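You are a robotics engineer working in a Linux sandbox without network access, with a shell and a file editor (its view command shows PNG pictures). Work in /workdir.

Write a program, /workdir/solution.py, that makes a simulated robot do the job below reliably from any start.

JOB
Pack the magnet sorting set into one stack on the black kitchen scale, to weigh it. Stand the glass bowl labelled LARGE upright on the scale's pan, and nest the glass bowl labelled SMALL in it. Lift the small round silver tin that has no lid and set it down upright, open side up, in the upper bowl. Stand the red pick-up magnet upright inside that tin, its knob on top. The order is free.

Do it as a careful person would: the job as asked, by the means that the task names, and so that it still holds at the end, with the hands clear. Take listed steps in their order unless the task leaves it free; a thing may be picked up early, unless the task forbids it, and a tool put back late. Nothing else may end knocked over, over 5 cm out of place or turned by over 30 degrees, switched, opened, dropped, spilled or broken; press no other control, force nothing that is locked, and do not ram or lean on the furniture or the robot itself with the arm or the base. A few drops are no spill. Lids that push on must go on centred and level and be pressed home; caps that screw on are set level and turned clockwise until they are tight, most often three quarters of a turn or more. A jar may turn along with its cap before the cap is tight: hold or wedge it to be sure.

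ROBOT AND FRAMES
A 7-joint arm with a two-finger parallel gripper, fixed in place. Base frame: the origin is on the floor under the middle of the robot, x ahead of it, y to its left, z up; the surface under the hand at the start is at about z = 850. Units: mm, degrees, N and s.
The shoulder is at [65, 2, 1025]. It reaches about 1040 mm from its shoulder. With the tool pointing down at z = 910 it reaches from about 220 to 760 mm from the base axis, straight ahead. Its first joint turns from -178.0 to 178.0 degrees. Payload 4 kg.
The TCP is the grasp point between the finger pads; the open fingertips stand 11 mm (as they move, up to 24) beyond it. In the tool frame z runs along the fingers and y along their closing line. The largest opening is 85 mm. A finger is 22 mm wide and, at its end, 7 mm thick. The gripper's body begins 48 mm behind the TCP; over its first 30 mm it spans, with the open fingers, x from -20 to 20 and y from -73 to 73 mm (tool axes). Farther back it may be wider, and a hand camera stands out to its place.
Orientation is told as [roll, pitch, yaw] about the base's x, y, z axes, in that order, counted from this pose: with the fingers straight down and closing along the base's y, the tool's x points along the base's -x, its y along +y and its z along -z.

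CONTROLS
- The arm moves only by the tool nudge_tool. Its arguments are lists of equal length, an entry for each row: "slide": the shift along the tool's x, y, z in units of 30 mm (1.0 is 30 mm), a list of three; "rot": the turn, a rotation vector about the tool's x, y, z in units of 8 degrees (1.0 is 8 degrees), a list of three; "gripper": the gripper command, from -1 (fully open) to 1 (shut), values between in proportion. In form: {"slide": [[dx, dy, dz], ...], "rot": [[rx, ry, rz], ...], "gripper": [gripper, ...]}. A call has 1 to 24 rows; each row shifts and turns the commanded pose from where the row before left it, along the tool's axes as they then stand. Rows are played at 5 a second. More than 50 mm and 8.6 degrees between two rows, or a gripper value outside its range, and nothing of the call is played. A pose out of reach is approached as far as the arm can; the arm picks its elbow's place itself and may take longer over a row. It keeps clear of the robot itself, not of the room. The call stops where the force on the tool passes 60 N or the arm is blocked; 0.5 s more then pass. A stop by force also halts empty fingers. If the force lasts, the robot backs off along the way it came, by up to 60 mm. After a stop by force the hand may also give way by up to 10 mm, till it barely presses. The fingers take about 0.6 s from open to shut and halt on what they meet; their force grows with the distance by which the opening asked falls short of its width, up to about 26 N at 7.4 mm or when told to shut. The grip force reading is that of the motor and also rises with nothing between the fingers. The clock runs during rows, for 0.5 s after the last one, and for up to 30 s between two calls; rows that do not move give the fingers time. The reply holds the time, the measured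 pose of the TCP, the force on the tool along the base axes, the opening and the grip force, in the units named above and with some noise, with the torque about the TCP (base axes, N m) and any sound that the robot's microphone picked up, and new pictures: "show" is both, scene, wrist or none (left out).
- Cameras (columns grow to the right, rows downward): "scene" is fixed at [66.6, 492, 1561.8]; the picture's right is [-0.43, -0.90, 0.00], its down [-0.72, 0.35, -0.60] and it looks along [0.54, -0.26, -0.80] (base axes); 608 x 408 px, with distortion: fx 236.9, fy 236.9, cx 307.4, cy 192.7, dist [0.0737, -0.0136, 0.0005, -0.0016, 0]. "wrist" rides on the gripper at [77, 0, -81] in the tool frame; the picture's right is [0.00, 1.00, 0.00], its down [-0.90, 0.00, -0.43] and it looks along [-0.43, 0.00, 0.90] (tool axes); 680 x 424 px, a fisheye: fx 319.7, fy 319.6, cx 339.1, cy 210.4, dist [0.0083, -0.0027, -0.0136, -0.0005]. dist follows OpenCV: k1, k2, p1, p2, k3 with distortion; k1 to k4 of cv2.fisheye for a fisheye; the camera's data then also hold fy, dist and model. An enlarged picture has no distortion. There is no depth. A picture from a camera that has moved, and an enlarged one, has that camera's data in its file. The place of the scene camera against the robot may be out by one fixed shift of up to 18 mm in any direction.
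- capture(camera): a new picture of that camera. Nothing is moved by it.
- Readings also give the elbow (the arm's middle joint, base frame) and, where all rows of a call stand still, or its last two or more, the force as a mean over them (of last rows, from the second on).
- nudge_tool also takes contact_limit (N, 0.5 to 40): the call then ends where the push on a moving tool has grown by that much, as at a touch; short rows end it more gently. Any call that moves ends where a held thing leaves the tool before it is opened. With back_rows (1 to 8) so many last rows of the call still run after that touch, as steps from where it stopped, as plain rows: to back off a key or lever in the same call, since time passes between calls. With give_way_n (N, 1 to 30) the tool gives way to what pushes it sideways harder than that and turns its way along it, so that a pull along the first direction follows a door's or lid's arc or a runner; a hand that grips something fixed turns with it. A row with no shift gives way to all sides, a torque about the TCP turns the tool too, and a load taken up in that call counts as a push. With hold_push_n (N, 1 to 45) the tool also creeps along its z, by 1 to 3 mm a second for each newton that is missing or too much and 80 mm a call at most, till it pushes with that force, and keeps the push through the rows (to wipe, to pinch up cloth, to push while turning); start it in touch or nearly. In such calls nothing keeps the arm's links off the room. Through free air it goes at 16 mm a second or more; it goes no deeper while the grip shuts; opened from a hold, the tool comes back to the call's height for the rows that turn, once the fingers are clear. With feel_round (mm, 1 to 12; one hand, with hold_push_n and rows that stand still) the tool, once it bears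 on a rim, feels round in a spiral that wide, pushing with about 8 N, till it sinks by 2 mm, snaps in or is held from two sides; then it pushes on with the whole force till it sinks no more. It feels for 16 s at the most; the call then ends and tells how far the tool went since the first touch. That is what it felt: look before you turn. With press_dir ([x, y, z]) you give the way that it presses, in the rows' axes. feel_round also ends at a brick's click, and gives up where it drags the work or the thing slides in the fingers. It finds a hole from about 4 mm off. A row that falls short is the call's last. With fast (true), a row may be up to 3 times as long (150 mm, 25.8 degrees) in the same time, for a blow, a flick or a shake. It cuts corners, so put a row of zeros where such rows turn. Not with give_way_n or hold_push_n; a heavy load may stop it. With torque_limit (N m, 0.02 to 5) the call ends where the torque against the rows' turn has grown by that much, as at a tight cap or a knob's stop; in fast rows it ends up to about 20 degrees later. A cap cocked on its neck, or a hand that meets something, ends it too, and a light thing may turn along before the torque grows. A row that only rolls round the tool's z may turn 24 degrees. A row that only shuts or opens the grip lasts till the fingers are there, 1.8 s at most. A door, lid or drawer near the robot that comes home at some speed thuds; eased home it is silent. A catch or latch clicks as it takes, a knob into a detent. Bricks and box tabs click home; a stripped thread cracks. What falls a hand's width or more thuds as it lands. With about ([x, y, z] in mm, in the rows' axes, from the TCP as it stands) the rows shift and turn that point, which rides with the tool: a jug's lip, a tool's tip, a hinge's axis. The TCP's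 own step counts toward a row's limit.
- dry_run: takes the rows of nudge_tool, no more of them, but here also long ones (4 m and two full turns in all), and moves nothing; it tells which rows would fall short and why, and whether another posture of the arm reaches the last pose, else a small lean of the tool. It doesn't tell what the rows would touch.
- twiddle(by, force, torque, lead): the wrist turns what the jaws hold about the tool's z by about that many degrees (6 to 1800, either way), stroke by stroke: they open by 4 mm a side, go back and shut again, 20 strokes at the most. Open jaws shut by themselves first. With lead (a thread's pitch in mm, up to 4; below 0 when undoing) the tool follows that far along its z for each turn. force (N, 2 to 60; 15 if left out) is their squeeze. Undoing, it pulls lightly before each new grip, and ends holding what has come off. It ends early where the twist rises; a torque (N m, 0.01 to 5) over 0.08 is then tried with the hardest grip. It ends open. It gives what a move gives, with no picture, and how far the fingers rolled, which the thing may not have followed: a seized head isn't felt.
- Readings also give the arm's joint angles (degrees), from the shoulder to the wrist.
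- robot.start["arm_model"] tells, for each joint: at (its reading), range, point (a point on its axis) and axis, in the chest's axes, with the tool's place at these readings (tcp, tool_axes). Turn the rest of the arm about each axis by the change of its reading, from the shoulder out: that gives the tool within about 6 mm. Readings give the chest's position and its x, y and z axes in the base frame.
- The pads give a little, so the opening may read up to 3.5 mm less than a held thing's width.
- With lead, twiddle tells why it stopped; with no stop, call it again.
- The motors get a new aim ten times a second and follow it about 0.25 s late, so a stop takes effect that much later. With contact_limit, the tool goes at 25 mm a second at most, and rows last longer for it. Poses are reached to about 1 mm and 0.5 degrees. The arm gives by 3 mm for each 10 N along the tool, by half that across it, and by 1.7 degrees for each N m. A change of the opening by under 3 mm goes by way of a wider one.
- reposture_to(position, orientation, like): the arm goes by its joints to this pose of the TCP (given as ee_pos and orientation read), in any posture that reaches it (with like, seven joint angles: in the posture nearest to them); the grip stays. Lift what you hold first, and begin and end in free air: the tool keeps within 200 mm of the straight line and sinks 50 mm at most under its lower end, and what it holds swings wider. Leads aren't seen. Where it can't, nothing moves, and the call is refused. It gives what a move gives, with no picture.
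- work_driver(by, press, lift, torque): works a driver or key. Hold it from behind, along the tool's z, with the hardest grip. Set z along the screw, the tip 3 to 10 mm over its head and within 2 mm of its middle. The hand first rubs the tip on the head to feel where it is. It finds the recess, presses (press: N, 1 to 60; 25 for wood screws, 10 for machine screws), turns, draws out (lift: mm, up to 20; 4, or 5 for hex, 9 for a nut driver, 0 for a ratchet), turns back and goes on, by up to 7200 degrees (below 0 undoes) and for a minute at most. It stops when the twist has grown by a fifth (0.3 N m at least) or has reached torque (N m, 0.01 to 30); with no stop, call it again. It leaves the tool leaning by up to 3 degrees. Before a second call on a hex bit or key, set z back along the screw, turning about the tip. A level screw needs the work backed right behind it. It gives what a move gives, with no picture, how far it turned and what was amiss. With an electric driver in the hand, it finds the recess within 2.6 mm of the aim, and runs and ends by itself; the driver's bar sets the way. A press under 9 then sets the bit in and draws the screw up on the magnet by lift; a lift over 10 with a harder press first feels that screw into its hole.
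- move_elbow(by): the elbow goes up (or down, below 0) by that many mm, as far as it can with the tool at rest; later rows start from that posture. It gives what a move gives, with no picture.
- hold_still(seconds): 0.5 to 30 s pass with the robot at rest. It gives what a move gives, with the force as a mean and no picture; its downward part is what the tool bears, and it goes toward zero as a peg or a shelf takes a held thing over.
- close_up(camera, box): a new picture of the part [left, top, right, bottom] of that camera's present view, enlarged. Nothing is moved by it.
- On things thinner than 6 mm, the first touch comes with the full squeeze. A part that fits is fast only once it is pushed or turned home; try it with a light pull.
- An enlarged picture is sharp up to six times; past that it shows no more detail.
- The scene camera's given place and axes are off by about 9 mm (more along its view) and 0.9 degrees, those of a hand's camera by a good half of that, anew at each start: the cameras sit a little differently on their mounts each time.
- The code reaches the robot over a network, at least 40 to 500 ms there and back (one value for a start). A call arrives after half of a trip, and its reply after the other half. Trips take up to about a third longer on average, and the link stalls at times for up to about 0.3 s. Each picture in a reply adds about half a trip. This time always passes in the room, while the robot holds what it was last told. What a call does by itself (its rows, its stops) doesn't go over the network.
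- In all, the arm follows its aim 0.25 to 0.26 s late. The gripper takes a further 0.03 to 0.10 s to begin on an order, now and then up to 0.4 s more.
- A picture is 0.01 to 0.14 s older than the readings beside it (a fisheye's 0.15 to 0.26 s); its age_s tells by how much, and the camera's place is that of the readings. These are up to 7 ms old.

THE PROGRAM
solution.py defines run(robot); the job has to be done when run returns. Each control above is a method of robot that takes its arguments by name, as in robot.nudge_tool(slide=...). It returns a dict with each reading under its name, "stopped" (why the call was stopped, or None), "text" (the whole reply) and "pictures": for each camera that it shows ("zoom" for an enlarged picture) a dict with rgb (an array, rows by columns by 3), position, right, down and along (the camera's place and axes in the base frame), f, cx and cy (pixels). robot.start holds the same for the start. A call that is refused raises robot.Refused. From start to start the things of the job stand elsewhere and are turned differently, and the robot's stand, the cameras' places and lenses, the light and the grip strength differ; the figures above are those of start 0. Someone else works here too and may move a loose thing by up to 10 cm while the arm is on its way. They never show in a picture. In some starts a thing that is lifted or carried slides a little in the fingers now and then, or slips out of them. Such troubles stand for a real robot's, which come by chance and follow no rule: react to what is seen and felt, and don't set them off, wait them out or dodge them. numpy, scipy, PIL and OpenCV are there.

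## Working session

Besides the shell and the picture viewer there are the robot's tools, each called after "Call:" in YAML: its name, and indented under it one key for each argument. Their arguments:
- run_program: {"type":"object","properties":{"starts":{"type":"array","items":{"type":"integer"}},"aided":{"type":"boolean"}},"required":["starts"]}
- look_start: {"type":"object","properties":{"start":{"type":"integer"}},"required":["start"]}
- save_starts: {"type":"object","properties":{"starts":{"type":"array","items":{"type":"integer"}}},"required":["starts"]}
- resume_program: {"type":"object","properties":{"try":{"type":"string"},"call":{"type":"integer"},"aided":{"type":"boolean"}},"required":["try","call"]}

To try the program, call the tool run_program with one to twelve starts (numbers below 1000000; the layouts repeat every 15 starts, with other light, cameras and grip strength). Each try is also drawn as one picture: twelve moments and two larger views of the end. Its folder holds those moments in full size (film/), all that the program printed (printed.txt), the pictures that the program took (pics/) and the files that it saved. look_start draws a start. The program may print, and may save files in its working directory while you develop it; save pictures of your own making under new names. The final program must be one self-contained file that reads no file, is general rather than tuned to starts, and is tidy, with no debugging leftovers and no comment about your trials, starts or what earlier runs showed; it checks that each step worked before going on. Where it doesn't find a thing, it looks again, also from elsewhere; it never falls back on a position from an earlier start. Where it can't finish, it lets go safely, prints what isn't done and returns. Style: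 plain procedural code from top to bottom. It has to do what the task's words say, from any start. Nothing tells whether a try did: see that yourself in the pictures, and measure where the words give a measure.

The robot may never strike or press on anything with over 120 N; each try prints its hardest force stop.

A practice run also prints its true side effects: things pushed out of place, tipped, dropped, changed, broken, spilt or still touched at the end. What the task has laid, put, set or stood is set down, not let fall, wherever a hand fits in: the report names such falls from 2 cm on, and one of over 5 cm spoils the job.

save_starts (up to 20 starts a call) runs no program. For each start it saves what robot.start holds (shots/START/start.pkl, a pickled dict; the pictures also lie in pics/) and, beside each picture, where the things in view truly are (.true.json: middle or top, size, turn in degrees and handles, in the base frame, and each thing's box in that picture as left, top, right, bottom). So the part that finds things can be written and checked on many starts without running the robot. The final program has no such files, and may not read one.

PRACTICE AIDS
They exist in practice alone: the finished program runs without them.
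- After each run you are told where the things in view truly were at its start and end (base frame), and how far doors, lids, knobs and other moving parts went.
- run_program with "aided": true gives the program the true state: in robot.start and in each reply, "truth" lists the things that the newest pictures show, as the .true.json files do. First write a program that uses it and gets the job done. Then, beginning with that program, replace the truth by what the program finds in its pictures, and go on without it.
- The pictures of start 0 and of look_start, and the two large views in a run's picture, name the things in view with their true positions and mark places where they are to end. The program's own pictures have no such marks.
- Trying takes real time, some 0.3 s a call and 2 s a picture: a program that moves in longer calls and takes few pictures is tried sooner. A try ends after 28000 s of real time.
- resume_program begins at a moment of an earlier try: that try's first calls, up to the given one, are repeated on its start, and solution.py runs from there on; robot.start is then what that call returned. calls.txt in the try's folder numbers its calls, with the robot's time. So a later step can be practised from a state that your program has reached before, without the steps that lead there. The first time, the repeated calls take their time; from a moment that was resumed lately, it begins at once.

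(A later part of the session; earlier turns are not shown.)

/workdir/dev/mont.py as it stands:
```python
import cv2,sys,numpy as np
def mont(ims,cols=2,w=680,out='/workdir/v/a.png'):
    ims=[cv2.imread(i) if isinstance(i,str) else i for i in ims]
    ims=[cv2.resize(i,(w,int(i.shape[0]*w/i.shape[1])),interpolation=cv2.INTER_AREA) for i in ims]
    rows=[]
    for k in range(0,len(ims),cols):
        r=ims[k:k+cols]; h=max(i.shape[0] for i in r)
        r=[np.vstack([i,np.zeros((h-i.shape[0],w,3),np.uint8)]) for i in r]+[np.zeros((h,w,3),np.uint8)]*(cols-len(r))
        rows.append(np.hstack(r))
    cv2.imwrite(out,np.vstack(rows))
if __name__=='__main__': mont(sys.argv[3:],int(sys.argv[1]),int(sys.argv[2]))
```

```bash
cd /workdir/dev; cat cam.py rings.py
```

```text
import cv2
import numpy as np
from scipy import ndimage
from scipy.optimize import least_squares
from scipy.spatial.transform import Rotation

DESK = 850.0
UP = np.array([0.0, 0.0, 1.0])
OUT_OF_SIGHT = -2e4
SHOULDER = np.array([60.0, 0.0, 1025.0])
state = {"mount": np.zeros(6)}
known = {}


# ---------------------------------------------------------------- cameras

def turn(vector):
    """Rotation matrix of a rotation vector in degrees."""
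    return Rotation.from_rotvec(vector, degrees=True).as_matrix()


def unit(v):
    return v / np.linalg.norm(v, axis=-1, keepdims=True)


def apart(a, b):
    """Distance between two points as seen from above."""
    return float(np.hypot(a[0] - b[0], a[1] - b[1]))


def camera_pose(pic, mount=None):
    """Place and axes (columns) of the hand camera, corrected for how it sits on its mount."""
    mount = state["mount"] if mount is None else mount
    axes = np.column_stack([pic["right"], pic["down"], pic["along"]])
    return np.asarray(pic["position"]) + axes @ mount[:3], axes @ turn(mount[3:])


def fisheye_angle(angle, k):
    s = angle * angle
    return angle * (1 + s * (k[0] + s * (k[1] + s * (k[2] + s * k[3]))))


def project(pic, points):
    """Pixels of base-frame points; those that the lens can't see land far outside."""
    origin, axes = camera_pose(pic)
    x, y, z = np.moveaxis((np.asarray(points, float) - origin) @ axes, -1, 0)
    side = np.hypot(x, y) + 1e-9
    angle = np.arctan2(side, z)
    if pic.get("model") == "fisheye":
        gain = fisheye_angle(angle, pic["dist"]) / side
    else:
        gain = 1 / np.maximum(z, 1e-3)
    pixels = np.stack([pic["cx"] + pic["f"] * x * gain, pic["cy"] + pic.get("fy", pic["f"]) * y * gain], -1)
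    return np.where((angle < 1.2)[..., None], pixels, OUT_OF_SIGHT)


def lens_rays(pic, pixels):
    """Unit rays through pixels, in the camera's own axes."""
    pixels = np.asarray(pixels, float)
    a = (pixels[..., 0] - pic["cx"]) / pic["f"]
    b = (pixels[..., 1] - pic["cy"]) / pic.get("fy", pic["f"])
    if pic.get("model") != "fisheye":
        return unit(np.stack([a, b, np.ones_like(a)], -1))
    bent = np.hypot(a, b) + 1e-9
    angle = bent.copy()
    for _ in range(8):
        angle = angle + bent - fisheye_angle(angle, pic["dist"])
    return np.stack([a / bent * np.sin(angle), b / bent * np.sin(angle), np.cos(angle)], -1)


def on_level(pic, pixels, z):
    """Where the rays through pixels meet the level z."""
    origin, axes = camera_pose(pic)
    rays = lens_rays(pic, pixels) @ axes.T
    return origin + rays * ((z - origin[2]) / np.minimum(rays[..., 2:], -1e-3))


def sample(image, pixels):
    pixels = pixels.astype(np.float32)
    return cv2.remap(image, pixels[..., 0], pixels[..., 1], cv2.INTER_LINEAR)


def free_view(pic):
    """Mask of a hand picture: true where neither the gripper nor the lens's edge is."""
    if "free" not in pic:
        rows, cols = pic["rgb"].shape[:2]
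        free = np.zeros((rows, cols), np.uint8)
        free[2:-2, 2:-2] = 1
        if pic.get("model") == "fisheye":
            v, u = np.mgrid[:rows, :cols]
            free[np.hypot(u - pic["cx"], v - pic["cy"]) > 1.05 * pic["f"]] = 0
        half, tip = pic["opening"] / 2, tip_length(pic["opening"])
        finger = [(x, y, z) for x in (-13, 13) for y, z in
                  ((half - 1, tip + 2), (half + 10, tip + 2), (half + 16, tip - 38), (half - 1, tip - 42))]
        linkage = [(x, y, z) for x in (-19, 19) for y, z in
                   ((half, tip - 38), (half + 26, tip - 34), (half / 2 + 58, -46), (8, -48))]
        for part in (finger, linkage):
            for side in (-1, 1):
                pixels = project(pic, pic["tcp"] + (np.array(part) * [1, side, 1]) @ pic["tool"].T)
                pixels = pixels[pixels[:, 0] > OUT_OF_SIGHT]
                if len(pixels) > 2:
                    cv2.fillConvexPoly(free, cv2.convexHull(pixels.astype(np.int32)), 0)
        pic["free"] = free.astype(np.float32)
    return pic["free"]


def tip_length(opening):
    """How far the fingertips stand beyond the TCP."""
    return float(np.interp(opening, [0, 21, 40, 60, 85], [24, 24, 22.4, 18.8, 11]))


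def top_view(pic, z, xs, ys):
    """The picture as seen from straight above on the level z (rows along x), and where that is valid."""
    x, y = np.meshgrid(xs, ys, indexing="ij")
    pixels = project(pic, np.stack([x, y, np.full_like(x, z)], -1))
    valid = sample(free_view(pic), pixels) > 0.99
    return sample(pic["rgb"], pixels), valid


def calibrate(pics):
    """Find how the hand camera sits on its mount, from marks on the desk seen in several pictures."""
    step, half, reach = 1.5, 11, 14
    xs, ys = np.arange(100, 950, step), np.arange(-800, 800, step)
    level = DESK + 8
    tops = []
    for pic in pics:
        rgb, valid = top_view(pic, level, xs, ys)
        grey = np.log(rgb.astype(np.float32).mean(2) + 20)
        origin = camera_pose(pic)[0]
        valid &= np.hypot(xs[:, None] - origin[0], ys[None] - origin[1]) < 1.3 * (origin[2] - level)
        valid = ndimage.minimum_filter(valid, 2 * half + 17, mode="constant")
        valid[:half + reach] = valid[-half - reach:] = valid[:, :half + reach] = valid[:, -half - reach:] = False
        tops.append((cv2.GaussianBlur(grey, (0, 0), 1.0) - cv2.GaussianBlur(grey, (0, 0), 6.0), valid))
    tracks = []
    for i, (image, valid) in enumerate(tops):
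        corners = cv2.goodFeaturesToTrack(image, 120, 0.002, 12, mask=valid.astype(np.uint8), blockSize=9)
        for c, r in ([] if corners is None else corners[:, 0].astype(int)):
            patch = image[r - half:r + half + 1, c - half:c + half + 1]
            seen = {i: (r, c)}
            for j, (other, other_valid) in enumerate(tops):
                if j == i or not other_valid[r, c]:
                    continue
                n = half + reach
                match = cv2.matchTemplate(other[r - n:r + n + 1, c - n:c + n + 1], patch, cv2.TM_CCOEFF_NORMED)
                a, b = np.unravel_index(match.argmax(), match.shape)
                if match[a, b] > 0.85 and 0 < a < 2 * reach and 0 < b < 2 * reach:
                    seen[j] = (r - reach + a + peak_offset(match[a - 1:a + 2, b]),
                               c - reach + b + peak_offset(match[a, b - 1:b + 2]))
            if len(seen) > 1:
                tracks.append(seen)
    rays = np.zeros((len(tracks), len(pics), 3))
    for t, seen in enumerate(tracks):
        for j, (r, c) in seen.items():
            rays[t, j] = lens_rays(pics[j], project(pics[j], [xs[0] + r * step, ys[0] + c * step, level]))
    used = np.abs(rays).sum(2) > 0

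    def misses(mount):
        origins, axes = map(np.array, zip(*[camera_pose(pic, mount) for pic in pics]))
        d = np.einsum("jab,tjb->tja", axes, rays)
        across = (np.eye(3) - d[..., :, None] * d[..., None, :]) * used[..., None, None]
        marks = np.linalg.solve(across.sum(1) + 1e-9 * np.eye(3), np.einsum("tjab,jb->ta", across, origins)[..., None])
        return np.einsum("tjab,tjb->tja", across, marks[:, None, :, 0] - origins)[used].ravel()

    def seated(twist):
        """The mount with this twist and with the shift that puts the finger pads where they are seen."""
        origin, axes = camera_pose(pics[0], np.r_[0, 0, 0, twist])
        normals = unit(np.cross(edge_ways, edge_rays @ axes.T))
        shift = np.linalg.lstsq(normals, np.sum(normals * (edge_points - origin), 1), rcond=None)[0]
        return np.r_[shift @ camera_pose(pics[0], np.zeros(6))[1], twist]

    state["mount"] = least_squares(lambda m: np.r_[misses(m), m / [20, 20, 20, 2, 2, 2]], np.zeros(6),
                                   loss="soft_l1", f_scale=0.5).x
    for _ in range(2):
        edge_points, edge_ways, edge_rays = pad_edges(pics)
        fit = least_squares(lambda t: np.r_[misses(seated(t)), t / 2], state["mount"][3:], loss="cauchy", f_scale=0.4)
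        state["mount"] = seated(fit.x)


def pad_edges(pics):
    """Edges of the open finger pads: a point on each, its direction, and the lens ray along which it is seen."""
    pic = pics[0]
    brightest = np.max([p["rgb"].mean(2) for p in pics], 0).astype(np.float32)
    image = cv2.GaussianBlur(np.log(brightest + 30), (0, 0), 0.7)
    half, tip = pic["opening"] / 2, tip_length(pic["opening"])
    offsets = np.arange(-6, 6.01, 0.05)
    found = []
    for y in (-half, half):
        for ends in (([-7, y, tip], [7, y, tip]), ([-11, y, tip - 20], [-11, y, tip - 5])):
            points = pic["tcp"] + np.linspace(*ends, 15) @ pic["tool"].T
            way = unit(points[-1] - points[0])
            inward = unit(np.cross(way, points[7] - camera_pose(pic)[0]))
            inward *= np.sign(inward @ (pic["tcp"] - points[7]))
            profile = sample(image, project(pic, points[:, None] + offsets[None, :, None] * inward)).mean(0)
            offset = offsets[ndimage.gaussian_filter1d(profile, 4, order=1).argmax()]
            found.append((points[7], way, lens_rays(pic, project(pic, points[7] + offset * inward))))
    return map(np.array, zip(*found))


def peak_offset(three):
    curve = three[0] - 2 * three[1] + three[2]
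    return float(0.5 * (three[0] - three[2]) / curve) if curve < 0 else 0.0
from cam import *

BOWL_RING = {"radius": 51.3, "width": 2.8, "sign": -1.0, "cap": 0.3}
TIN_RING = {"radius": 18.85, "width": 1.5, "sign": 1.0, "cap": 0.3}


# ---------------------------------------------------------------- rims

def tipping(axis):
    """The shortest rotation that takes straight up to this axis."""
    about = np.cross(UP, axis)
    sine = np.linalg.norm(about)
    if sine < 1e-9:
        return np.eye(3) if axis[2] > 0 else turn([180, 0, 0])
    return turn(about / sine * np.degrees(np.arctan2(sine, axis[2])))


def angle_between(a, b):
    return float(np.degrees(np.arccos(np.clip(a @ b, -1, 1))))


def tilt_of(axis):
    return angle_between(axis, UP)


def spokes(axis, count):
    """Unit vectors all round an axis."""
    angles = np.arange(count) * 2 * np.pi / count
    return np.stack([np.cos(angles), np.sin(angles), np.zeros(count)], -1) @ tipping(axis).T


def leaning_axes(*tilts):
    """Straight up, and axes that lean by these angles to all sides."""
    axes = [UP]
    for tilt in np.radians(tilts):
        axes += list(np.cos(tilt) * UP + np.sin(tilt) * spokes(UP, int(np.ceil(26 * np.sin(tilt)))))
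    return axes


def log_grey(rgb, blur):
    return cv2.GaussianBlur(np.log(rgb.astype(np.float32).mean(2) + 12), (0, 0), blur)


def best_peaks(score, count, apart):
    """Indices of the highest points of a map that lie apart from each other."""
    peaks = np.argwhere((score == ndimage.maximum_filter(score, 2 * apart + 1)) & (score > 0))
    return [tuple(p) for p in sorted(peaks, key=lambda p: -score[tuple(p)])[:count]]


def search_ring(pic, ring, middle, reach, heights, axes=(UP,), count=3):
    """The likeliest places of a rim within reach of a point: a list of (score, centre, axis)."""
    origin = camera_pose(pic)[0]
    level = float(np.mean(heights))
    step = ring["width"] / 3
    margin = reach + 1.6 * ring["radius"]
    xs, ys = (np.arange(m - margin, m + margin, step) for m in middle[:2])
    rgb, valid = top_view(pic, level, xs, ys)
    image = ring["sign"] * log_grey(rgb, 0.8)
    valid = ndimage.minimum_filter(valid, 9, mode="constant")
    lines = []
    for dx, dy, _ in 4 * spokes(UP, 16)[:8]:
        sides = [cv2.warpAffine(image, np.float32([[1, 0, s * dy], [0, 1, s * dx]]), image.shape[::-1]) for s in (-1, 1)]
        line = np.clip((image - np.maximum(*sides)) / ring["cap"], 0, 1)
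        lines.append(np.where(valid, cv2.GaussianBlur(cv2.dilate(line, np.ones((3, 3))), (0, 0), 1.0), 0.25))
    gx, gy = (np.arange(m - reach, m + reach + 0.1, 2 * step) for m in middle[:2])
    shapes = [(z, axis) for z in heights for axis in axes]
    scores = np.zeros((len(shapes), len(gx), len(gy)), np.float32)
    for score, (z, axis) in zip(scores, shapes):
        for k, (dx, dy, dz) in enumerate(ring["radius"] * spokes(axis, 32)):
            gain = (level - origin[2]) / (z + dz - origin[2])
            rows = np.rint((origin[0] + (gx + dx - origin[0]) * gain - xs[0]) / step).astype(int)
            cols = np.rint((origin[1] + (gy + dy - origin[1]) * gain - ys[0]) / step).astype(int)
            score += lines[(k + 1) // 2 % 8].take(rows, 0, mode="clip").take(cols, 1, mode="clip") / 32
    best, which = scores.max(0), scores.argmax(0)
    return [(float(best[r, c]), np.array([gx[r], gy[c], shapes[which[r, c]][0]]), shapes[which[r, c]][1])
            for r, c in best_peaks(best, count, 3)]


def fit_ring(pic, ring, centre, axis=UP, may_tilt=True, span=2.0):
    """Fit a rim to a picture from a first guess; quality is the share of its visible part that matches."""
    origin = camera_pose(pic)[0]
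    radius, width = ring["radius"], ring["width"]
    image = ring["sign"] * log_grey(pic["rgb"], max(0.5, 0.18 * width * pic["f"] / np.linalg.norm(centre - origin)))
    centre, axis = np.array(centre, float), np.array(axis, float)
    offsets = np.arange(-40, 41) * width / 8
    quality, seen = 0.0, np.zeros(1)
    for limit in width * np.array([span, 0.7 * span, 1.0, 0.6, 0.6]):
        out = spokes(axis, 180)
        points = centre + radius * out
        across = unit(np.cross(np.cross(axis, out), points - origin))
        pixels = project(pic, points[:, None] + offsets[None, :, None] * across[:, None])
        seen = sample(free_view(pic), pixels)[:, 30:51].min(1) > 0.99
        profile = ndimage.uniform_filter1d(sample(image, pixels), 3, axis=0, mode="wrap")
        left, right = np.roll(profile, 8, 1), np.roll(profile, -8, 1)
        line = profile - 0.7 * np.maximum(left, right) - 0.3 * np.minimum(left, right)
        line[:, np.abs(offsets) > limit] = -1
        shift = offsets[line.argmax(1)]
        weight = np.clip(line.max(1) / ring["cap"], 0, 1) * seen
        if seen.sum() < 30 or weight.sum() < 5:
            return {"centre": centre, "axis": axis, "quality": 0.0, "seen": float(seen.mean())}
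        quality = float(np.mean((weight[seen] > 0.25) & (np.abs(shift[seen]) < 0.3 * width)))
        tips = tipping(axis)[:, :2].T
        slopes = np.column_stack([across] + [radius * np.sum(np.cross(t, out) * across, 1) for t in tips])
        stiffness = np.diag([0.02, 0.02, 0.02] + [3.0 if may_tilt else 1e5] * 2)
        change = np.zeros(5)
        for _ in range(6):
            trust = weight / (1 + ((slopes @ change - shift) / (0.3 * limit)) ** 2)
            change = np.linalg.solve(slopes.T @ (slopes * trust[:, None]) + stiffness ** 2, slopes.T @ (trust * shift))
        centre, axis = centre + change[:3], turn(np.degrees(change[3:] @ tips)) @ axis
    return {"centre": centre, "axis": axis, "quality": quality, "seen": float(seen.mean())}
```

```bash
cd /workdir/dev; cat things.py; cat dbg.py; cat build.py show.py data.py
```

```text
from rings import *

PAN = DESK + 18
SCALE_HALF = np.array([110.0, 85.0])
MAGNET_PROFILE = [(8.9, 7), (8.9, 7.8), (6.2, 12), (5.2, 19), (5.2, 30), (7.6, 33), (9.7, 36), (10.4, 39), (10.1, 42), (8.6, 44.4), (0, 45)]
STROKES = {
    "A": [[(0, 1), (0.1, 0), (0.9, 0), (1, 1)], [(0, 0.5), (1, 0.5)]],
    "E": [[(1, 0), (0, 0), (0, 1), (1, 1)], [(0, 0.5), (0.8, 0.5)]],
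    "G": [[(1, 0), (0, 0), (0, 1), (1, 1), (1, 0.5), (0.5, 0.5)]],
    "L": [[(0, 0), (0, 1), (1, 1)]],
    "M": [[(-0.25, 1), (-0.15, 0), (0.5, 0.55), (1.15, 0), (1.25, 1)]],
    "R": [[(0, 1), (0, 0), (1, 0), (1, 0.5), (0, 0.5), (1, 1)]],
    "S": [[(1, 0), (0, 0), (0, 0.5), (1, 0.5), (1, 1), (0, 1)]],
}


# ---------------------------------------------------------------- colours

def learn_colour_cast(pics):
    """Take the colour of the wooden desk as the reference for all later colours."""
    views = [top_view(pic, DESK, np.arange(200, 700, 5.0), np.arange(-500, 500, 5.0)) for pic in pics]
    wood = np.median(np.concatenate([rgb[valid] for rgb, valid in views]), 0)
    state["balance"] = (np.array([170, 144, 119]) / wood).astype(np.float32)


def hues(rgb, blur=0.8):
    """Brightness, and the ratios green to red and blue to green, without the camera's colour cast."""
    r, g, b = cv2.split(cv2.GaussianBlur(rgb.astype(np.float32), (0, 0), blur) * state["balance"] + 3)
    return (r + g + b) / 3, g / r, b / g


def pink_mask(rgb):
    bright, green, blue = hues(rgb)
    return (bright > 40) & (green > 0.33) & (green < 0.7) & (blue > 1.03)


def red_mask(rgb):
    bright, green, blue = hues(rgb)
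    return (bright > 5) & (green < 0.64) & (blue > 0.68) & (blue < 1.06)


# ---------------------------------------------------------------- the scale

def scale_score(pic, step=3.0):
    """The best match of the scale's outline in a picture: (score, middle of the body, its long direction)."""
    xs, ys = np.arange(60, 1000, step), np.arange(-900, 900, step)
    rgb, valid = top_view(pic, PAN, xs, ys)
    origin = camera_pose(pic)[0]
    valid &= np.hypot(xs[:, None] - origin[0], ys[None] - origin[1]) < 1.5 * (origin[2] - PAN)
    bright, green, blue = hues(rgb)
    black = np.clip((85 - bright) / 25, 0, 1)
    grey = np.clip((green * blue - 0.76) / 0.12, 0, 1)
    body = np.where(valid, 2 * np.maximum(black, 0.8 * grey) - 1, 0).astype(np.float32)
    u, v = np.mgrid[-160:160.1:step, -160:160.1:step]
    best = (-1.0, None, None)
    for way in spokes(UP, 90)[:45]:
        beyond = np.maximum(np.abs(u * way[0] + v * way[1]) - SCALE_HALF[0], np.abs(v * way[0] - u * way[1]) - SCALE_HALF[1])
        bands = [(beyond > 0) & (beyond < 14), (beyond < 0) & (beyond > -14), beyond < -14]
        kernel = sum(weight * band / band.sum() for weight, band in zip((-0.45, 0.35, 0.2), bands))
        score = cv2.filter2D(body, -1, kernel.astype(np.float32), borderType=cv2.BORDER_CONSTANT)
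        r, c = np.unravel_index(score.argmax(), score.shape)
        if score[r, c] > best[0]:
            best = (float(score[r, c]), np.array([xs[r], ys[c], PAN]), way)
    return best


def pan_middle(pic, middle, way):
    """The pan's middle: it lies off the body's middle, away from the pale green display."""
    along, across = np.meshgrid(np.arange(78, 97.0), np.arange(-24, 25.0))
    greenness = []
    for end in (way, -way):
        patch = middle + along[..., None] * end + across[..., None] * np.cross(UP, end)
        bright, green, blue = hues(sample(pic["rgb"], project(pic, patch)))
        greenness.append(np.mean((green / blue > 1.1) & (green > 0.98) & (bright > 60)))
    return middle - 18 * way * np.clip(5 * (greenness[0] - greenness[1]), -1, 1)


# ---------------------------------------------------------------- labels

def read_label(pic, bowl):
    """How well the words LARGE and SMALL match the writing on a bowl's wall, and the way from its axis to the label."""
    depths, out = np.arange(2, 28, 0.25), spokes(bowl["axis"], 1200)[::-1]
    out = np.concatenate([out, out[:200]])
    wall = bowl["centre"] + (49.5 - 0.23 * depths)[:, None, None] * out - depths[:, None, None] * bowl["axis"]
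    pixels = project(pic, wall)
    rgb = sample(pic["rgb"], pixels)
    pink = pink_mask(rgb) & (sample(free_view(pic), pixels) > 0.99)
    paper = ndimage.uniform_filter(pink.astype(np.float32), 31) > 0.4
    ink = -log_grey(rgb, 1.5)
    matches = {}
    for letter, strokes in STROKES.items():
        drawn = np.zeros((41, 37), np.float32)
        cv2.polylines(drawn, [np.int32(np.array(s) * [21, 29] + [7.5, 6]) for s in strokes], False, 1.0, 4)
        match = cv2.matchTemplate(ink, cv2.GaussianBlur(drawn, (0, 0), 1.5), cv2.TM_CCOEFF_NORMED)
        matches[letter] = ndimage.maximum_filter(match * paper[20:-20, 18:-18], 11)
    scores = {word: float(np.mean([matches[letter][:, 33 * k:33 * k + 1200] for k, letter in enumerate(word)], 0).max())
              for word in ("LARGE", "SMALL")}
    return scores, pink[:, :1200].mean(0) @ out[:1200] / 200


# ---------------------------------------------------------------- the magnet

def magnet_field():
    """Signed distance from the magnet's red part, over its axis (rows) and radius (columns), in steps of 0.1 mm."""
    if "field" not in state:
        outline = np.array([(0, MAGNET_PROFILE[0][1])] + MAGNET_PROFILE)
        solid = np.zeros((1100, 500), np.uint8)
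        cv2.fillPoly(solid, [np.int32(np.rint(10 * (outline + [0, 30])))], 1)
        field = ndimage.distance_transform_edt(1 - solid) - ndimage.distance_transform_edt(solid)
        state["field"] = ndimage.gaussian_filter(field / 10, 2)
    return state["field"]


def magnet_gaps(origin, rays, foot, axis):
    """By how much each ray passes the magnet's red part (below 0: goes through it)."""
    nearest = rays @ (foot + 26 * axis - origin)
    points = origin - foot + (nearest[:, None] + np.arange(-22, 22.1, 0.8))[..., None] * rays[:, None]
    height = points @ axis
    radius = np.sqrt(np.maximum(np.sum(points ** 2, -1) - height ** 2, 0))
    return ndimage.map_coordinates(magnet_field(), [10 * (height + 30), 10 * radius], order=1, mode="nearest").min(1)


def red_blobs(pic):
    """Red patches of about the magnet's size: for each its middle pixel and the pixels of its free outline."""
    free = free_view(pic) > 0.99
    scale = pic["f"] / (camera_pose(pic)[0][2] - DESK)
    size = 2 * int(1.2 * scale) + 1
    red = cv2.morphologyEx(red_mask(pic["rgb"]).astype(np.uint8), cv2.MORPH_OPEN,
                           cv2.getStructuringElement(cv2.MORPH_ELLIPSE, (size, size)))
    slope = ndimage.gaussian_gradient_magnitude(np.log(hues(pic["rgb"])[1]), 1.0)
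    crisp = ndimage.minimum_filter(free, size + 2, mode="constant") & (ndimage.maximum_filter(slope, 3) > 0.1)
    blobs = []
    for contour in cv2.findContours(red * free, cv2.RETR_EXTERNAL, cv2.CHAIN_APPROX_NONE)[0]:
        pixels = contour[:, 0]
        outline = pixels[crisp[pixels[:, 1], pixels[:, 0]]]
        if cv2.contourArea(contour) > 60 * scale ** 2 and len(outline) > 20:
            blobs.append((pixels.mean(0), outline[::1 + len(outline) // 90].astype(float)))
    return blobs


def fit_magnet(pic, outline, foot, axis, stiffness):
    """Fit the magnet to an outline from a first guess, which holds its three shifts and two tilts as stiffly as told."""
    origin, axes = camera_pose(pic)
    rays = lens_rays(pic, outline) @ axes.T
    tips = tipping(axis)[:, :2].T

    def pose(x):
        turned = turn(x[3:] @ tips) @ axis
        return foot + 26 * (axis - turned) + x[:3], turned

    def misses(x):
        return magnet_gaps(origin, rays, *pose(x))

    change = np.zeros(5)
    for slack in (4, 4, 2, 2, 1, 1, 0.5, 0.5, 0.3, 0.3, 0.3):
        gaps = misses(change)
        slopes = np.column_stack([(misses(change + d) - misses(change - d)) / 0.5 for d in 0.25 * np.eye(5)])
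        trust = 1 / (1 + (gaps / slack) ** 2)
        stiff = np.diag(np.square(stiffness))
        step = np.linalg.solve(slopes.T @ (slopes * trust[:, None]) + stiff + 0.002 * np.eye(5),
                               slopes.T @ (trust * gaps) + stiff @ change)
        change = change - step / max(1.0, np.abs(step / [8, 8, 8, 20, 20]).max())
    centre, turned = pose(change)
    return {"centre": centre, "axis": turned, "quality": float(np.mean(np.abs(misses(change)) < 0.7))}


def magnets_in(pic, near, reach, level=DESK):
    """Fits of the magnet, standing or else lying, to the red patches within reach of a point."""
    fits = []
    for middle, outline in red_blobs(pic):
        point = on_level(pic, middle, level + 30)
        if apart(point, near) > reach:
            continue
        fit = fit_magnet(pic, outline, point - 30 * UP, UP, [0.02, 0.02, 0.1, 0.1, 0.1])
        if fit["quality"] < 0.85 or tilt_of(fit["axis"]) > 10:
            point = on_level(pic, middle, level + 12)
            lying = [fit_magnet(pic, outline, point - 28 * way, way, [0.02, 0.02, 0.1, 0.03, 0.03]) for way in spokes(UP, 6)]
            fit = max([fit] + lying, key=lambda f: f["quality"])
        fits.append(fit)
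    return fits


# ---------------------------------------------------------------- sightings from afar

def bowl_sightings(pic):
    """Dark rims next to pink patches."""
    pink = cv2.dilate((pink_mask(pic["rgb"]) * free_view(pic)).astype(np.uint8), np.ones((5, 5)))
    _, _, stats, middles = cv2.connectedComponentsWithStats(pink)
    patches = sorted(zip(stats[1:, cv2.CC_STAT_AREA], middles[1:].tolist()), reverse=True)[:5]
    points = [on_level(pic, middle, DESK + 50) for area, middle in patches if area > 50]
    return [(score, centre) for point in points if on_desk(point, 60)
            for score, centre, _ in search_ring(pic, BOWL_RING, point, 65, DESK + np.array([55, 67, 80]), count=1)]


def tin_sightings(pic, step=2.0):
    """Round grey patches of the tin's size on a ground that isn't grey."""
    xs, ys = np.arange(100, 950, step), np.arange(-850, 850, step)
    rgb, valid = top_view(pic, DESK + 22, xs, ys)
    bright, green, blue = hues(rgb)
    radius = np.hypot(*np.mgrid[-40:40.1:step, -40:40.1:step])
    disc, ground = (np.float32(m / m.sum()) for m in (radius < 18, (radius > 27) & (radius < 38)))
    greyness = np.minimum(green * blue, 2 - green * blue).clip(0.6, 0.98) * np.clip(bright / 45, 0.75, 1)
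    around = cv2.filter2D(greyness, -1, ground)
    spread = np.sqrt(np.abs(cv2.filter2D(greyness ** 2, -1, ground) - around ** 2))
    score = 5 * (cv2.filter2D(greyness, -1, disc) - around - spread) * ndimage.minimum_filter(valid, 31)
    return [(float(score[r, c]), np.array([xs[r], ys[c], DESK + 25])) for r, c in best_peaks(score, 4, 12)]


def magnet_sightings(pic):
    return [(fit["quality"] - tilt_of(fit["axis"]) / 400, fit["centre"]) for fit in magnets_in(pic, pic["tcp"], 700)]


def on_desk(point, margin=0):
    """Whether the arm can get at a point."""
    return point[0] > 120 - margin and apart(point, SHOULDER) < 900 + margin


def sightings(name, pics):
    """The places that are worth a close look for a thing, the likeliest first."""
    finder = {"scale": lambda pic: [scale_score(pic)[:2]], "tin": tin_sightings, "magnet": magnet_sightings}
    found = [s for pic in pics for s in finder.get(name, bowl_sightings)(pic) if s[0] > 0.58 and on_desk(s[1])]
    middle = known["scale"]["centre"] if "scale" in known else state["tcp"]
    places = []
    for _, place in sorted(found, key=lambda s: apart(s[1], middle) / 2000 - s[0]):
        if all(apart(place, other) > 45 for other in places):
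            places.append(place)
    return places[:4]


# ======== development logging
import pickle, time, sys, traceback
LOG = []
np.set_printoptions(precision=1, suppress=True, linewidth=200)
TR = {}
def _truth(reply):
    T = reply.get("truth")
    if not T: return
    state["truth"] = T
    b = [t for t in T if t["name"] == "glass bowl"]
    if len(b) == 2: TR["LARGE"], TR["SMALL"] = b
    for t in T:
        for k, n in (("tin", "silver disc tin"), ("magnet", "pick-up magnet"), ("scale", "kitchen scale pan")):
            if t["name"] == n: TR[k] = t
def _ts(name):
    t = TR.get(name)
    return "" if t is None else "TRUE %s tilt %s" % (t.get("centre", t.get("top")), t.get("tilt"))
def _mid(name, f):
    if f is None: return "None"
    h = {"tin": -9.3, "magnet": 22.3, "scale": 0}.get(name, -27)
    return "%s tilt %.0f q %.2f" % (f["centre"] + h * f["axis"], tilt_of(f["axis"]), f.get("quality", 0))
DEPTH = [0]
def P(*a): print("%6.1f" % state.get("t", 0), " " * DEPTH[0], *a, file=OUT); OUT.flush()
_note = note
def note(reply):
    state["t"] = reply.get("time", 0)
    if reply.get("stopped"): P("stopped:", reply["stopped"][:60], reply["ee_pos"], reply["wrist_force"], "w", reply["grip_width"])
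    if "short" in reply.get("text", "") or "reach" in reply.get("text", ""): P("TEXT", reply["text"][:300].replace("\n", " | "))
    if reply.get("pictures"): _truth(reply)
    return _note(reply)
def _keep(pic, kind):
    q = {k: v for k, v in pic.items() if k not in ("free", "rgb")}
    q["jpg"] = cv2.imencode(".jpg", pic["rgb"], [cv2.IMWRITE_JPEG_QUALITY, 97, cv2.IMWRITE_JPEG_SAMPLING_FACTOR, cv2.IMWRITE_JPEG_SAMPLING_FACTOR_444])[1]
    LOG.append(dict(pic=q, kind=kind, truth=state.get("truth"), known={k: dict(v) for k, v in known.items()}, held=state.get("held"),
                    by=[f.name for f in traceback.extract_stack() if f.name[0] != "_" and f.name != "wrapped"][-5:-1]))
    pic["n"] = len(LOG) - 1
    return pic
_snap, _enl = snap, enlarged
def snap(robot): return _keep(_snap(robot), "wide")
def enlarged(robot, pic, point, radius): return _keep(_enl(robot, pic, point, radius), "zoom")
def _wrap(fn, before=None, after=None):
    f = globals()[fn]
    def wrapped(*a, **k):
        if before: P(fn, before(*a)); DEPTH[0] += 1
        try: r = f(*a, **k)
        finally:
            if before: DEPTH[0] -= 1
        if after: P(fn + " ->", after(r, *a))
        return r
    globals()[fn] = wrapped
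_wrap("refit", None, lambda r, pic, name, *a: "#%s %s %s %s" % (pic.get("n"), name, _mid(name, r), _ts(name)))
_wrap("rough_fits", None, lambda r, pic, name, *a: "#%s %s %s" % (pic.get("n"), name, [_mid(name, f) for f in r[:3]]))
_wrap("read_label", None, lambda r, *a: {k: round(v, 2) for k, v in r[0].items()})
_wrap("sightings", None, lambda r, name, *a: (name, r))
_wrap("scale_score", None, lambda r, pic, *a: "#%s %.2f %s" % (pic.get("n"), r[0], r[1]))
_wrap("find", lambda r, n: n, lambda r, rb, n: (r, _mid(n, known.get(n)), _ts(n)))
_wrap("pick", lambda r, n: n, lambda r, rb, n: (r, state["opening"]))
_wrap("choose_grasp", None, lambda r, n, t, *a: (r[0] - heading(t["centre"]), r[1]))
_wrap("carry", None, lambda r, rb, n, g: (r, state["tcp"], state["opening"]))
_wrap("track_held", None, lambda r, rb, p, n: _mid(n, held_pose()))
_wrap("put_on_stack", lambda r, n: n)
_wrap("set_down", lambda r, n, f: (n, f))
_wrap("lower", None, lambda r, rb, n, s: "%.1f seat %s" % (r, s))
_wrap("check_stack", lambda r, n: "", lambda r, rb, n: state["done"])
_wrap("reposture", None, lambda r, *a: r)
for _f in globals().get("EXTRA", []): _wrap(_f, lambda *a: "", lambda r, *a: r)
_run = run
def run(robot):
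    global OUT
    OUT = open("out.txt", "w")
    try: _run(robot)
    except Exception:
        traceback.print_exc(file=OUT); raise
    finally:
        try: P("END", *["%s %s" % (n, _ts(n)) for n in STACK])
        except Exception: pass
        OUT.flush(); pickle.dump(dict(log=LOG, mount=state["mount"], balance=state.get("balance")), open("log.pkl", "wb"))

import re,sys
parts=[open(f'/workdir/dev/{n}.py').read() for n in ('cam','rings','things','job')]
parts=[re.sub(r'^from (cam|rings|things) import \*\n','',p,flags=re.M) for p in parts]
head,body=[],[]
for p in parts:
    k=p.index('# -------'); head.append(p[:k].strip()); body.append(p[k:].strip())
src='"""Stack the magnet sorting set on the kitchen scale: LARGE bowl, SMALL bowl, open tin, pick-up magnet."""\n'+'\n\n'.join(head)+'\n\n\n'+'\n\n\n'.join(body)+'\n'
for a in sys.argv[1:]: src+=open(f'/workdir/dev/{a}.py').read()
open('/workdir/solution.py','w').write(src); compile(src,'s','exec'); print(len(src.splitlines()),'lines')
from data import *
import sys
L=load2(sys.argv[1]); cols,w=int(sys.argv[2]),int(sys.argv[3]); ims=[]
for n in sys.argv[4:]:
    im=bgr(L[int(n)]['pic']); cv2.putText(im,n,(5,30),0,1,(0,255,0),2); ims.append(im)
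mont(ims,cols,w)
import pickle, numpy as np, cv2, glob
from mont import mont
def load(d): return pickle.load(open(f'/workdir/runs/{d}/log.pkl','rb'))
def bgr(p): return p['rgb'][:,:,::-1].copy()
def T(e,n):
    m=dict(large='glass bowl',small='glass bowl',tin='silver disc tin',mag='pick-up magnet',pan='kitchen scale pan')[n]
    l=[t for t in e['truth'] if t['name']==m]
    t=l[1] if n=='small' else l[0]
    return np.array(t.get('centre',t.get('top')))
def load(d):
    L=pickle.load(open(f'/workdir/runs/{d}/log.pkl','rb'))
    for e in L:
        for k in ('pic','zoom'):
            if k in e: e[k].update(tcp=e['p'],tool=e['R'],opening=e['w'])
    return L
np.set_printoptions(precision=2,suppress=True,linewidth=160)
def load2(d):
    import cam
    D=pickle.load(open(f'/workdir/runs/{d}/log.pkl','rb'))
    for e in D['log']:
        e['pic']['rgb']=cv2.imdecode(e['pic'].pop('jpg'),1)
    cam.state['mount']=D['mount']; cam.state['balance']=D['balance']
    return D['log']
def draw_ring(im,pic,c,axis,r,col=(0,255,0)):
    import rings
    for p in rings.project(pic,c+r*rings.spokes(axis,48)): cv2.circle(im,tuple(p.astype(int).tolist()),1,col,-1)
```

```bash
cd /workdir/runs; ls -d 012*; for s in 6 12; do echo == $s; grep -n "check_stack" -A3 012_start$s/out.txt | cut -c1-190 | head -40; done
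```

```text
012_start12
012_start13
012_start4
012_start6
012_start8
012_start9
== 6
56:  93.8  check_stack 
57-  97.2   refit -> #29 LARGE [414.5 461.3 896.7] tilt 11 q 0.77 TRUE [416.0, 463.0, 896.0] tilt 0
58-  97.2   find scale
59-  99.3    scale_score -> #30 0.75 [399. 465. 868.]
--
61:  99.3  check_stack -> []
62-  99.3  find LARGE
63- 101.7   rough_fits -> #31 LARGE ['[417.2 461.5 895.3] tilt 2 q 0.92']
64- 101.7   refit -> #32 LARGE [417.6 461.9 895.5] tilt 2 q 0.93 TRUE [416.0, 463.0, 896.0] tilt 0
--
81: 127.8  check_stack 
82- 131.4   refit -> #42 LARGE None TRUE [416.0, 463.0, 896.0] tilt 0
83- 131.4   find scale
84- 133.7    scale_score -> #43 0.75 [399. 465. 868.]
--
86: 133.7  check_stack -> []
87- 133.7  find LARGE
88- 136.2   rough_fits -> #44 LARGE ['[417.  461.2 895.3] tilt 1 q 0.92']
89- 136.2   refit -> #45 LARGE [417.5 461.5 895.5] tilt 2 q 0.92 TRUE [416.0, 463.0, 896.0] tilt 0
--
106: 161.2  check_stack 
107- 164.4   refit -> #55 LARGE [417.4 461.1 896.7] tilt 10 q 0.87 TRUE [416.0, 460.0, 896.0] tilt 0
108- 164.4   find scale
109- 166.4    scale_score -> #56 0.72 [399. 465. 868.]
--
111: 166.4  check_stack -> []
112- 166.4  find LARGE
113- 169.0   rough_fits -> #57 LARGE ['[416.8 459.1 895.5] tilt 1 q 0.87']
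114- 169.0   refit -> #58 LARGE [417.6 459.4 895.4] tilt 2 q 0.87 TRUE [416.0, 460.0, 896.0] tilt 0
--
131: 192.0  check_stack 
132- 195.4   refit -> #68 LARGE [420.5 461.7 896.6] tilt 9 q 0.92 TRUE [419.0, 461.0, 896.0] tilt 0
133- 195.4   find scale
134- 199.0    scale_score -> #69 0.72 [399. 465. 868.]
--
136: 199.0  check_stack -> []
137- 199.0  find LARGE
138- 201.5   rough_fits -> #70 LARGE ['[420.2 459.7 895.1] tilt 2 q 0.92', '[417.6 460.2 898.8] tilt 2 q 0.57']
139- 201.5   refit -> #71 LARGE [420.3 460.2 895.8] tilt 1 q 0.94 TRUE [419.0, 461.0, 896.0] tilt 0
--
== 12
50:  89.0  check_stack 
51-  92.3   refit -> #26 LARGE [421.3 414.1 897.2] tilt 8 q 0.84 TRUE [420.0, 413.0, 896.0] tilt 0
52:  92.3  check_stack -> ['LARGE']
53-  92.3  find SMALL
54-  96.1   rough_fits -> #27 SMALL ['[549.5 -35.7 890.1] tilt 1 q 1.00', '[ 705.9 -151.6  878.2] tilt 17 q 0.56']
55-  96.1   refit -> #28 SMALL [549.9 -36.  890.3] tilt 2 q 0.98 TRUE [549.0, -34.0, 890.0] tilt 0
--
70: 127.1  check_stack 
71- 132.1   refit -> #36 SMALL None TRUE [555.0, -46.0, 890.0] tilt 0
72- 132.1   refit -> #36 LARGE None TRUE [393.0, 493.0, 896.0] tilt 0
73- 132.1   find scale
--
76: 135.6  check_stack -> []
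77- 135.6  find LARGE
78- 138.0   rough_fits -> #38 LARGE ['[394.2 492.9 895.8] tilt 1 q 0.99', '[399.3 497.4 887.8] tilt 12 q 0.72']
79- 140.1   rough_fits -> #39 LARGE ['[394.7 491.7 896.2] tilt 1 q 0.94']
--
97: 161.7  check_stack 
98- 164.9   refit -> #50 LARGE [421.5 414.4 897.4] tilt 9 q 0.83 TRUE [420.0, 413.0, 896.0] tilt 0
99: 164.9  check_stack -> ['LARGE']
100- 164.9  find SMALL
101- 169.4   rough_fits -> #51 SMALL ['[555.6 -48.3 890. ] tilt 1 q 0.97']
102- 169.4   refit -> #52 SMALL [556.2 -48.9 890. ] tilt 1 q 0.98 TRUE [555.0, -46.0, 890.0] tilt 0
--
118: 196.4  check_stack 
119- 200.1   refit -> #63 SMALL None TRUE [419.0, 414.0, 910.0] tilt 0
120- 200.1   refit -> #63 LARGE None TRUE [419.0, 414.0, 896.0] tilt 0
121- 200.1   find scale
--
124: 202.1  check_stack -> []
125- 202.1  find LARGE
126- 204.4   rough_fits -> #65 LARGE ['[421.5 411.4 907.6] tilt 3 q 0.82', '[416.  407.1 901.6] tilt 12 q 0.62', '[432.5 402.4 888.1] tilt 22 q 0.54']
127- 204.4   refit -> #66 LARGE [421.9 411.6 907.8] tilt 3 q 0.86 TRUE [419.0, 414.0, 896.0] tilt 0
```

```bash
cd /workdir/runs; cut -c1-200 012_start8/out.txt | head -120
```

```text
   3.8  reposture -> True
  23.6  find scale
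  23.6   scale_score -> #0 0.34 [363. 516. 868.]
  23.6   scale_score -> #1 0.37 [366. 519. 868.]
  23.6   scale_score -> #2 0.48 [ 351. -183.  868.]
  23.6   scale_score -> #3 0.37 [ 351. -183.  868.]
  23.6   scale_score -> #4 0.61 [ 351. -183.  868.]
  23.6   scale_score -> #5 0.52 [ 348. -171.  868.]
  23.6   sightings -> ('scale', [array([ 351., -183.,  868.])])
  33.5   scale_score -> #6 0.76 [ 348. -183.  868.]
  33.5  find -> (True, '[ 366. -183.  868.] tilt 0 q 0.00', 'TRUE [368.0, -185.0, 868.0] tilt None')
  33.5  find magnet
  33.5   sightings -> ('magnet', [])
  41.2   sightings -> ('magnet', [])
  45.4   sightings -> ('magnet', [array([ 244.8, -412.8,  836.1])])
  48.6   rough_fits -> #9 magnet ['[ 250.1 -404.5  869.9] tilt 1 q 1.00']
  48.6   refit -> #10 magnet [ 251.3 -404.9  873.5] tilt 1 q 1.00 TRUE [253.0, -404.0, 872.0] tilt 0
  48.6  find -> (True, '[ 251.6 -404.8  873.5] tilt 0 q 1.00', 'TRUE [253.0, -404.0, 872.0] tilt 0')
  48.6  find tin
  48.6   sightings -> ('tin', [array([488., 238., 875.]), array([ 542., -440.,  875.]), array([580., 372., 875.])])
  55.0   rough_fits -> #11 tin []
  62.8   rough_fits -> #12 tin []
  69.7   rough_fits -> #13 tin []
  76.4   sightings -> ('tin', [array([ 542., -440.,  875.])])
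  80.8   rough_fits -> #15 tin []
  84.8   sightings -> ('tin', [array([ 544., -440.,  875.])])
  88.2   rough_fits -> #17 tin []
  93.3   sightings -> ('tin', [])
  98.0   sightings -> ('tin', [array([488., 236., 875.]), array([ 542., -442.,  875.]), array([580., 372., 875.])])
 103.5   rough_fits -> #20 tin []
 106.8   rough_fits -> #21 tin ['[609.1 319.4 976.5] tilt 36 q 0.46']
 109.7   rough_fits -> #22 tin []
 116.4   sightings -> ('tin', [])
 122.9   sightings -> ('tin', [array([490., 236., 875.]), array([580., 372., 875.])])
 131.2   rough_fits -> #25 tin []
 134.8   rough_fits -> #26 tin []
 141.8   sightings -> ('tin', [array([ 540., -436.,  875.])])
 147.1   sightings -> ('tin', [array([488., 236., 875.])])
 154.7   sightings -> ('tin', [array([490., 236., 875.]), array([580., 372., 875.])])
 163.2   sightings -> ('tin', [array([486., 234., 875.])])
 166.6   sightings -> ('tin', [])
 170.0   sightings -> ('tin', [array([576., 376., 875.])])
 170.0  find -> (False, 'None', 'TRUE [541.0, -435.0, 871.0] tilt 0')
 170.0  find SMALL
 170.0   sightings -> ('SMALL', [array([ 731.1, -359.3,  917. ])])
 177.3   rough_fits -> #33 SMALL ['[ 730.1 -361.3  889.8] tilt 1 q 1.00']
 177.3   refit -> #34 SMALL [ 730.4 -362.1  890. ] tilt 2 q 0.99 TRUE [499.0, -634.0, 890.0] tilt 0
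 177.3   read_label -> {'LARGE': 0.9, 'SMALL': 0.57}
 182.8   sightings -> ('SMALL', [array([ 731.6, -359.5,  917. ])])
 186.8   rough_fits -> #36 SMALL ['[ 729.8 -368.7  883.8] tilt 10 q 0.57', '[ 728.1 -377.5  873.3] tilt 14 q 0.50']
 186.8   refit -> #37 SMALL None TRUE [499.0, -634.0, 890.0] tilt 0
 186.8   refit -> #38 SMALL None TRUE [499.0, -634.0, 890.0] tilt 0
 193.0   sightings -> ('SMALL', [])
 196.3   sightings -> ('SMALL', [])
 201.0   sightings -> ('SMALL', [array([ 731.7, -361.5,  917. ])])
 205.1   rough_fits -> #42 SMALL ['[ 730.  -368.6  883.9] tilt 10 q 0.58', '[ 728.4 -375.   876. ] tilt 13 q 0.49']
 205.1   refit -> #43 SMALL None TRUE [499.0, -634.0, 890.0] tilt 0
 205.1   refit -> #44 SMALL None TRUE [499.0, -634.0, 890.0] tilt 0
 209.0   sightings -> ('SMALL', [])
 215.3   sightings -> ('SMALL', [])
 221.2   sightings -> ('SMALL', [])
 226.3   sightings -> ('SMALL', [])
 233.9   sightings -> ('SMALL', [])
 242.3   sightings -> ('SMALL', [])
 245.7   sightings -> ('SMALL', [])
 249.2   sightings -> ('SMALL', [])
 249.2  find -> (False, 'None', 'TRUE [499.0, -634.0, 890.0] tilt 0')
 249.2  find LARGE
 255.3   rough_fits -> #53 LARGE ['[ 729.9 -361.4  889.8] tilt 1 q 1.00']
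 255.3   refit -> #54 LARGE [ 730.2 -362.   889.7] tilt 2 q 1.00 TRUE [731.0, -360.0, 890.0] tilt 0
 255.3   read_label -> {'LARGE': 0.89, 'SMALL': 0.58}
 255.3  find -> (True, '[ 729.7 -361.3  889.7] tilt 0 q 1.00', 'TRUE [731.0, -360.0, 890.0] tilt 0')
 255.3  pick LARGE
 255.3   choose_grasp -> (0.0, 13)
 260.2   refit -> #56 LARGE [ 730.3 -362.7  889.7] tilt 2 q 0.97 TRUE [731.0, -360.0, 890.0] tilt 0
 264.9   refit -> #58 LARGE [ 729.8 -362.3  890.4] tilt 1 q 0.97 TRUE [731.0, -360.0, 890.0] tilt 0
 266.5  pick -> (True, 5.4)
 266.5  put_on_stack LARGE
 273.6   carry -> (True, array([ 322.6, -156.9,  940. ]), 5.4)
 274.5   scale_score -> #59 0.48 [ 348. -183.  868.]
 274.5   refit -> #60 LARGE [ 365.8 -185.7  910.4] tilt 1 q 0.91 TRUE [366.0, -182.0, 911.0] tilt 1
 274.5   track_held -> [ 366.9 -183.2  912.2] tilt 0 q 0.00
 278.1   refit -> #62 LARGE [ 364.3 -183.8  917.1] tilt 1 q 0.93 TRUE [365.0, -181.0, 918.0] tilt 1
 278.1   track_held -> [ 365.9 -181.9  918.5] tilt 0 q 0.00
 282.6   stopped: stopped in row 12: the force on the tool changed by as much  [322.7, -157.2, 925.2] [0.6, -0.5, -1.1] w 5.4
 282.6   lower -> 1.3 seat [ 366. -183.  868.]
 285.8  check_stack 
 289.5   refit -> #64 LARGE [ 362.5 -183.7  894.1] tilt 2 q 0.84 TRUE [365.0, -183.0, 896.0] tilt 0
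 289.5  check_stack -> ['LARGE']
 289.5  find SMALL
 289.5   sightings -> ('SMALL', [array([ 731.1, -359.3,  917. ])])
 293.7   rough_fits -> #65 SMALL ['[ 745.1 -398.4  974. ] tilt 15 q 0.48', '[ 729.4 -470.7  918.4] tilt 9 q 0.47']
 296.0   rough_fits -> #66 SMALL ['[ 778.5 -484.9  948. ] tilt 33 q 0.49']
 298.7   rough_fits -> #67 SMALL ['[ 873.7 -605.9  903. ] tilt 3 q 0.60', '[ 873.7 -605.9  903. ] tilt 3 q 0.60', '[ 880.3 -613.2  890.9] tilt 2 q 0.55']
 298.7   refit -> #68 SMALL None TRUE [499.0, -634.0, 890.0] tilt 0
 298.7   refit -> #69 SMALL None TRUE [499.0, -634.0, 890.0] tilt 0
 305.4   sightings -> ('SMALL', [])
 308.9   sightings -> ('SMALL', [])
 312.2   sightings -> ('SMALL', [array([ 362.6, -186.1,  917. ])])
 315.1   rough_fits -> #73 SMALL ['[ 362.1 -188.   892.4] tilt 9 q 0.59', '[ 362.1 -188.   892.4] tilt 9 q 0.58', '[ 359.7 -193.4  885.4] tilt 14 q 0.57']
 315.1   refit -> #74 SMALL None TRUE [499.0, -634.0, 890.0] tilt 0
 315.1   refit -> #75 SMALL None TRUE [499.0, -634.0, 890.0] tilt 0
 320.3   sightings -> ('SMALL', [])
 324.7   sightings -> ('SMALL', [])
 331.0   sightings -> ('SMALL', [])
 337.0   sightings -> ('SMALL', [])
 342.1   sightings -> ('SMALL', [])
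 349.8   sightings -> ('SMALL', [])
 357.9   sightings -> ('SMALL', [])
 361.3   sightings -> ('SMALL', [])
 364.7   sightings -> ('SMALL', [])
 364.7  find -> (False, 'None', 'TRUE [499.0, -634.0, 890.0] tilt 0')
 367.7  END LARGE TRUE [365.0, -183.0, 896.0] tilt 0 SMALL TRUE [499.0, -634.0, 890.0] tilt 0 tin TRUE [541.0, -435.0, 871.0] tilt 0 magnet TRUE [253.0, -404.0, 872.0] tilt 0
```

```bash
cd /workdir/dev; python3 show.py 012_start8 3 560 12 15 17 11 13 38 39 40 41; cp ../v/a.png ../v/b.png; python3 show.py 012_start12 4 400 26 36 50 63 66
```

```text
(no output)
```

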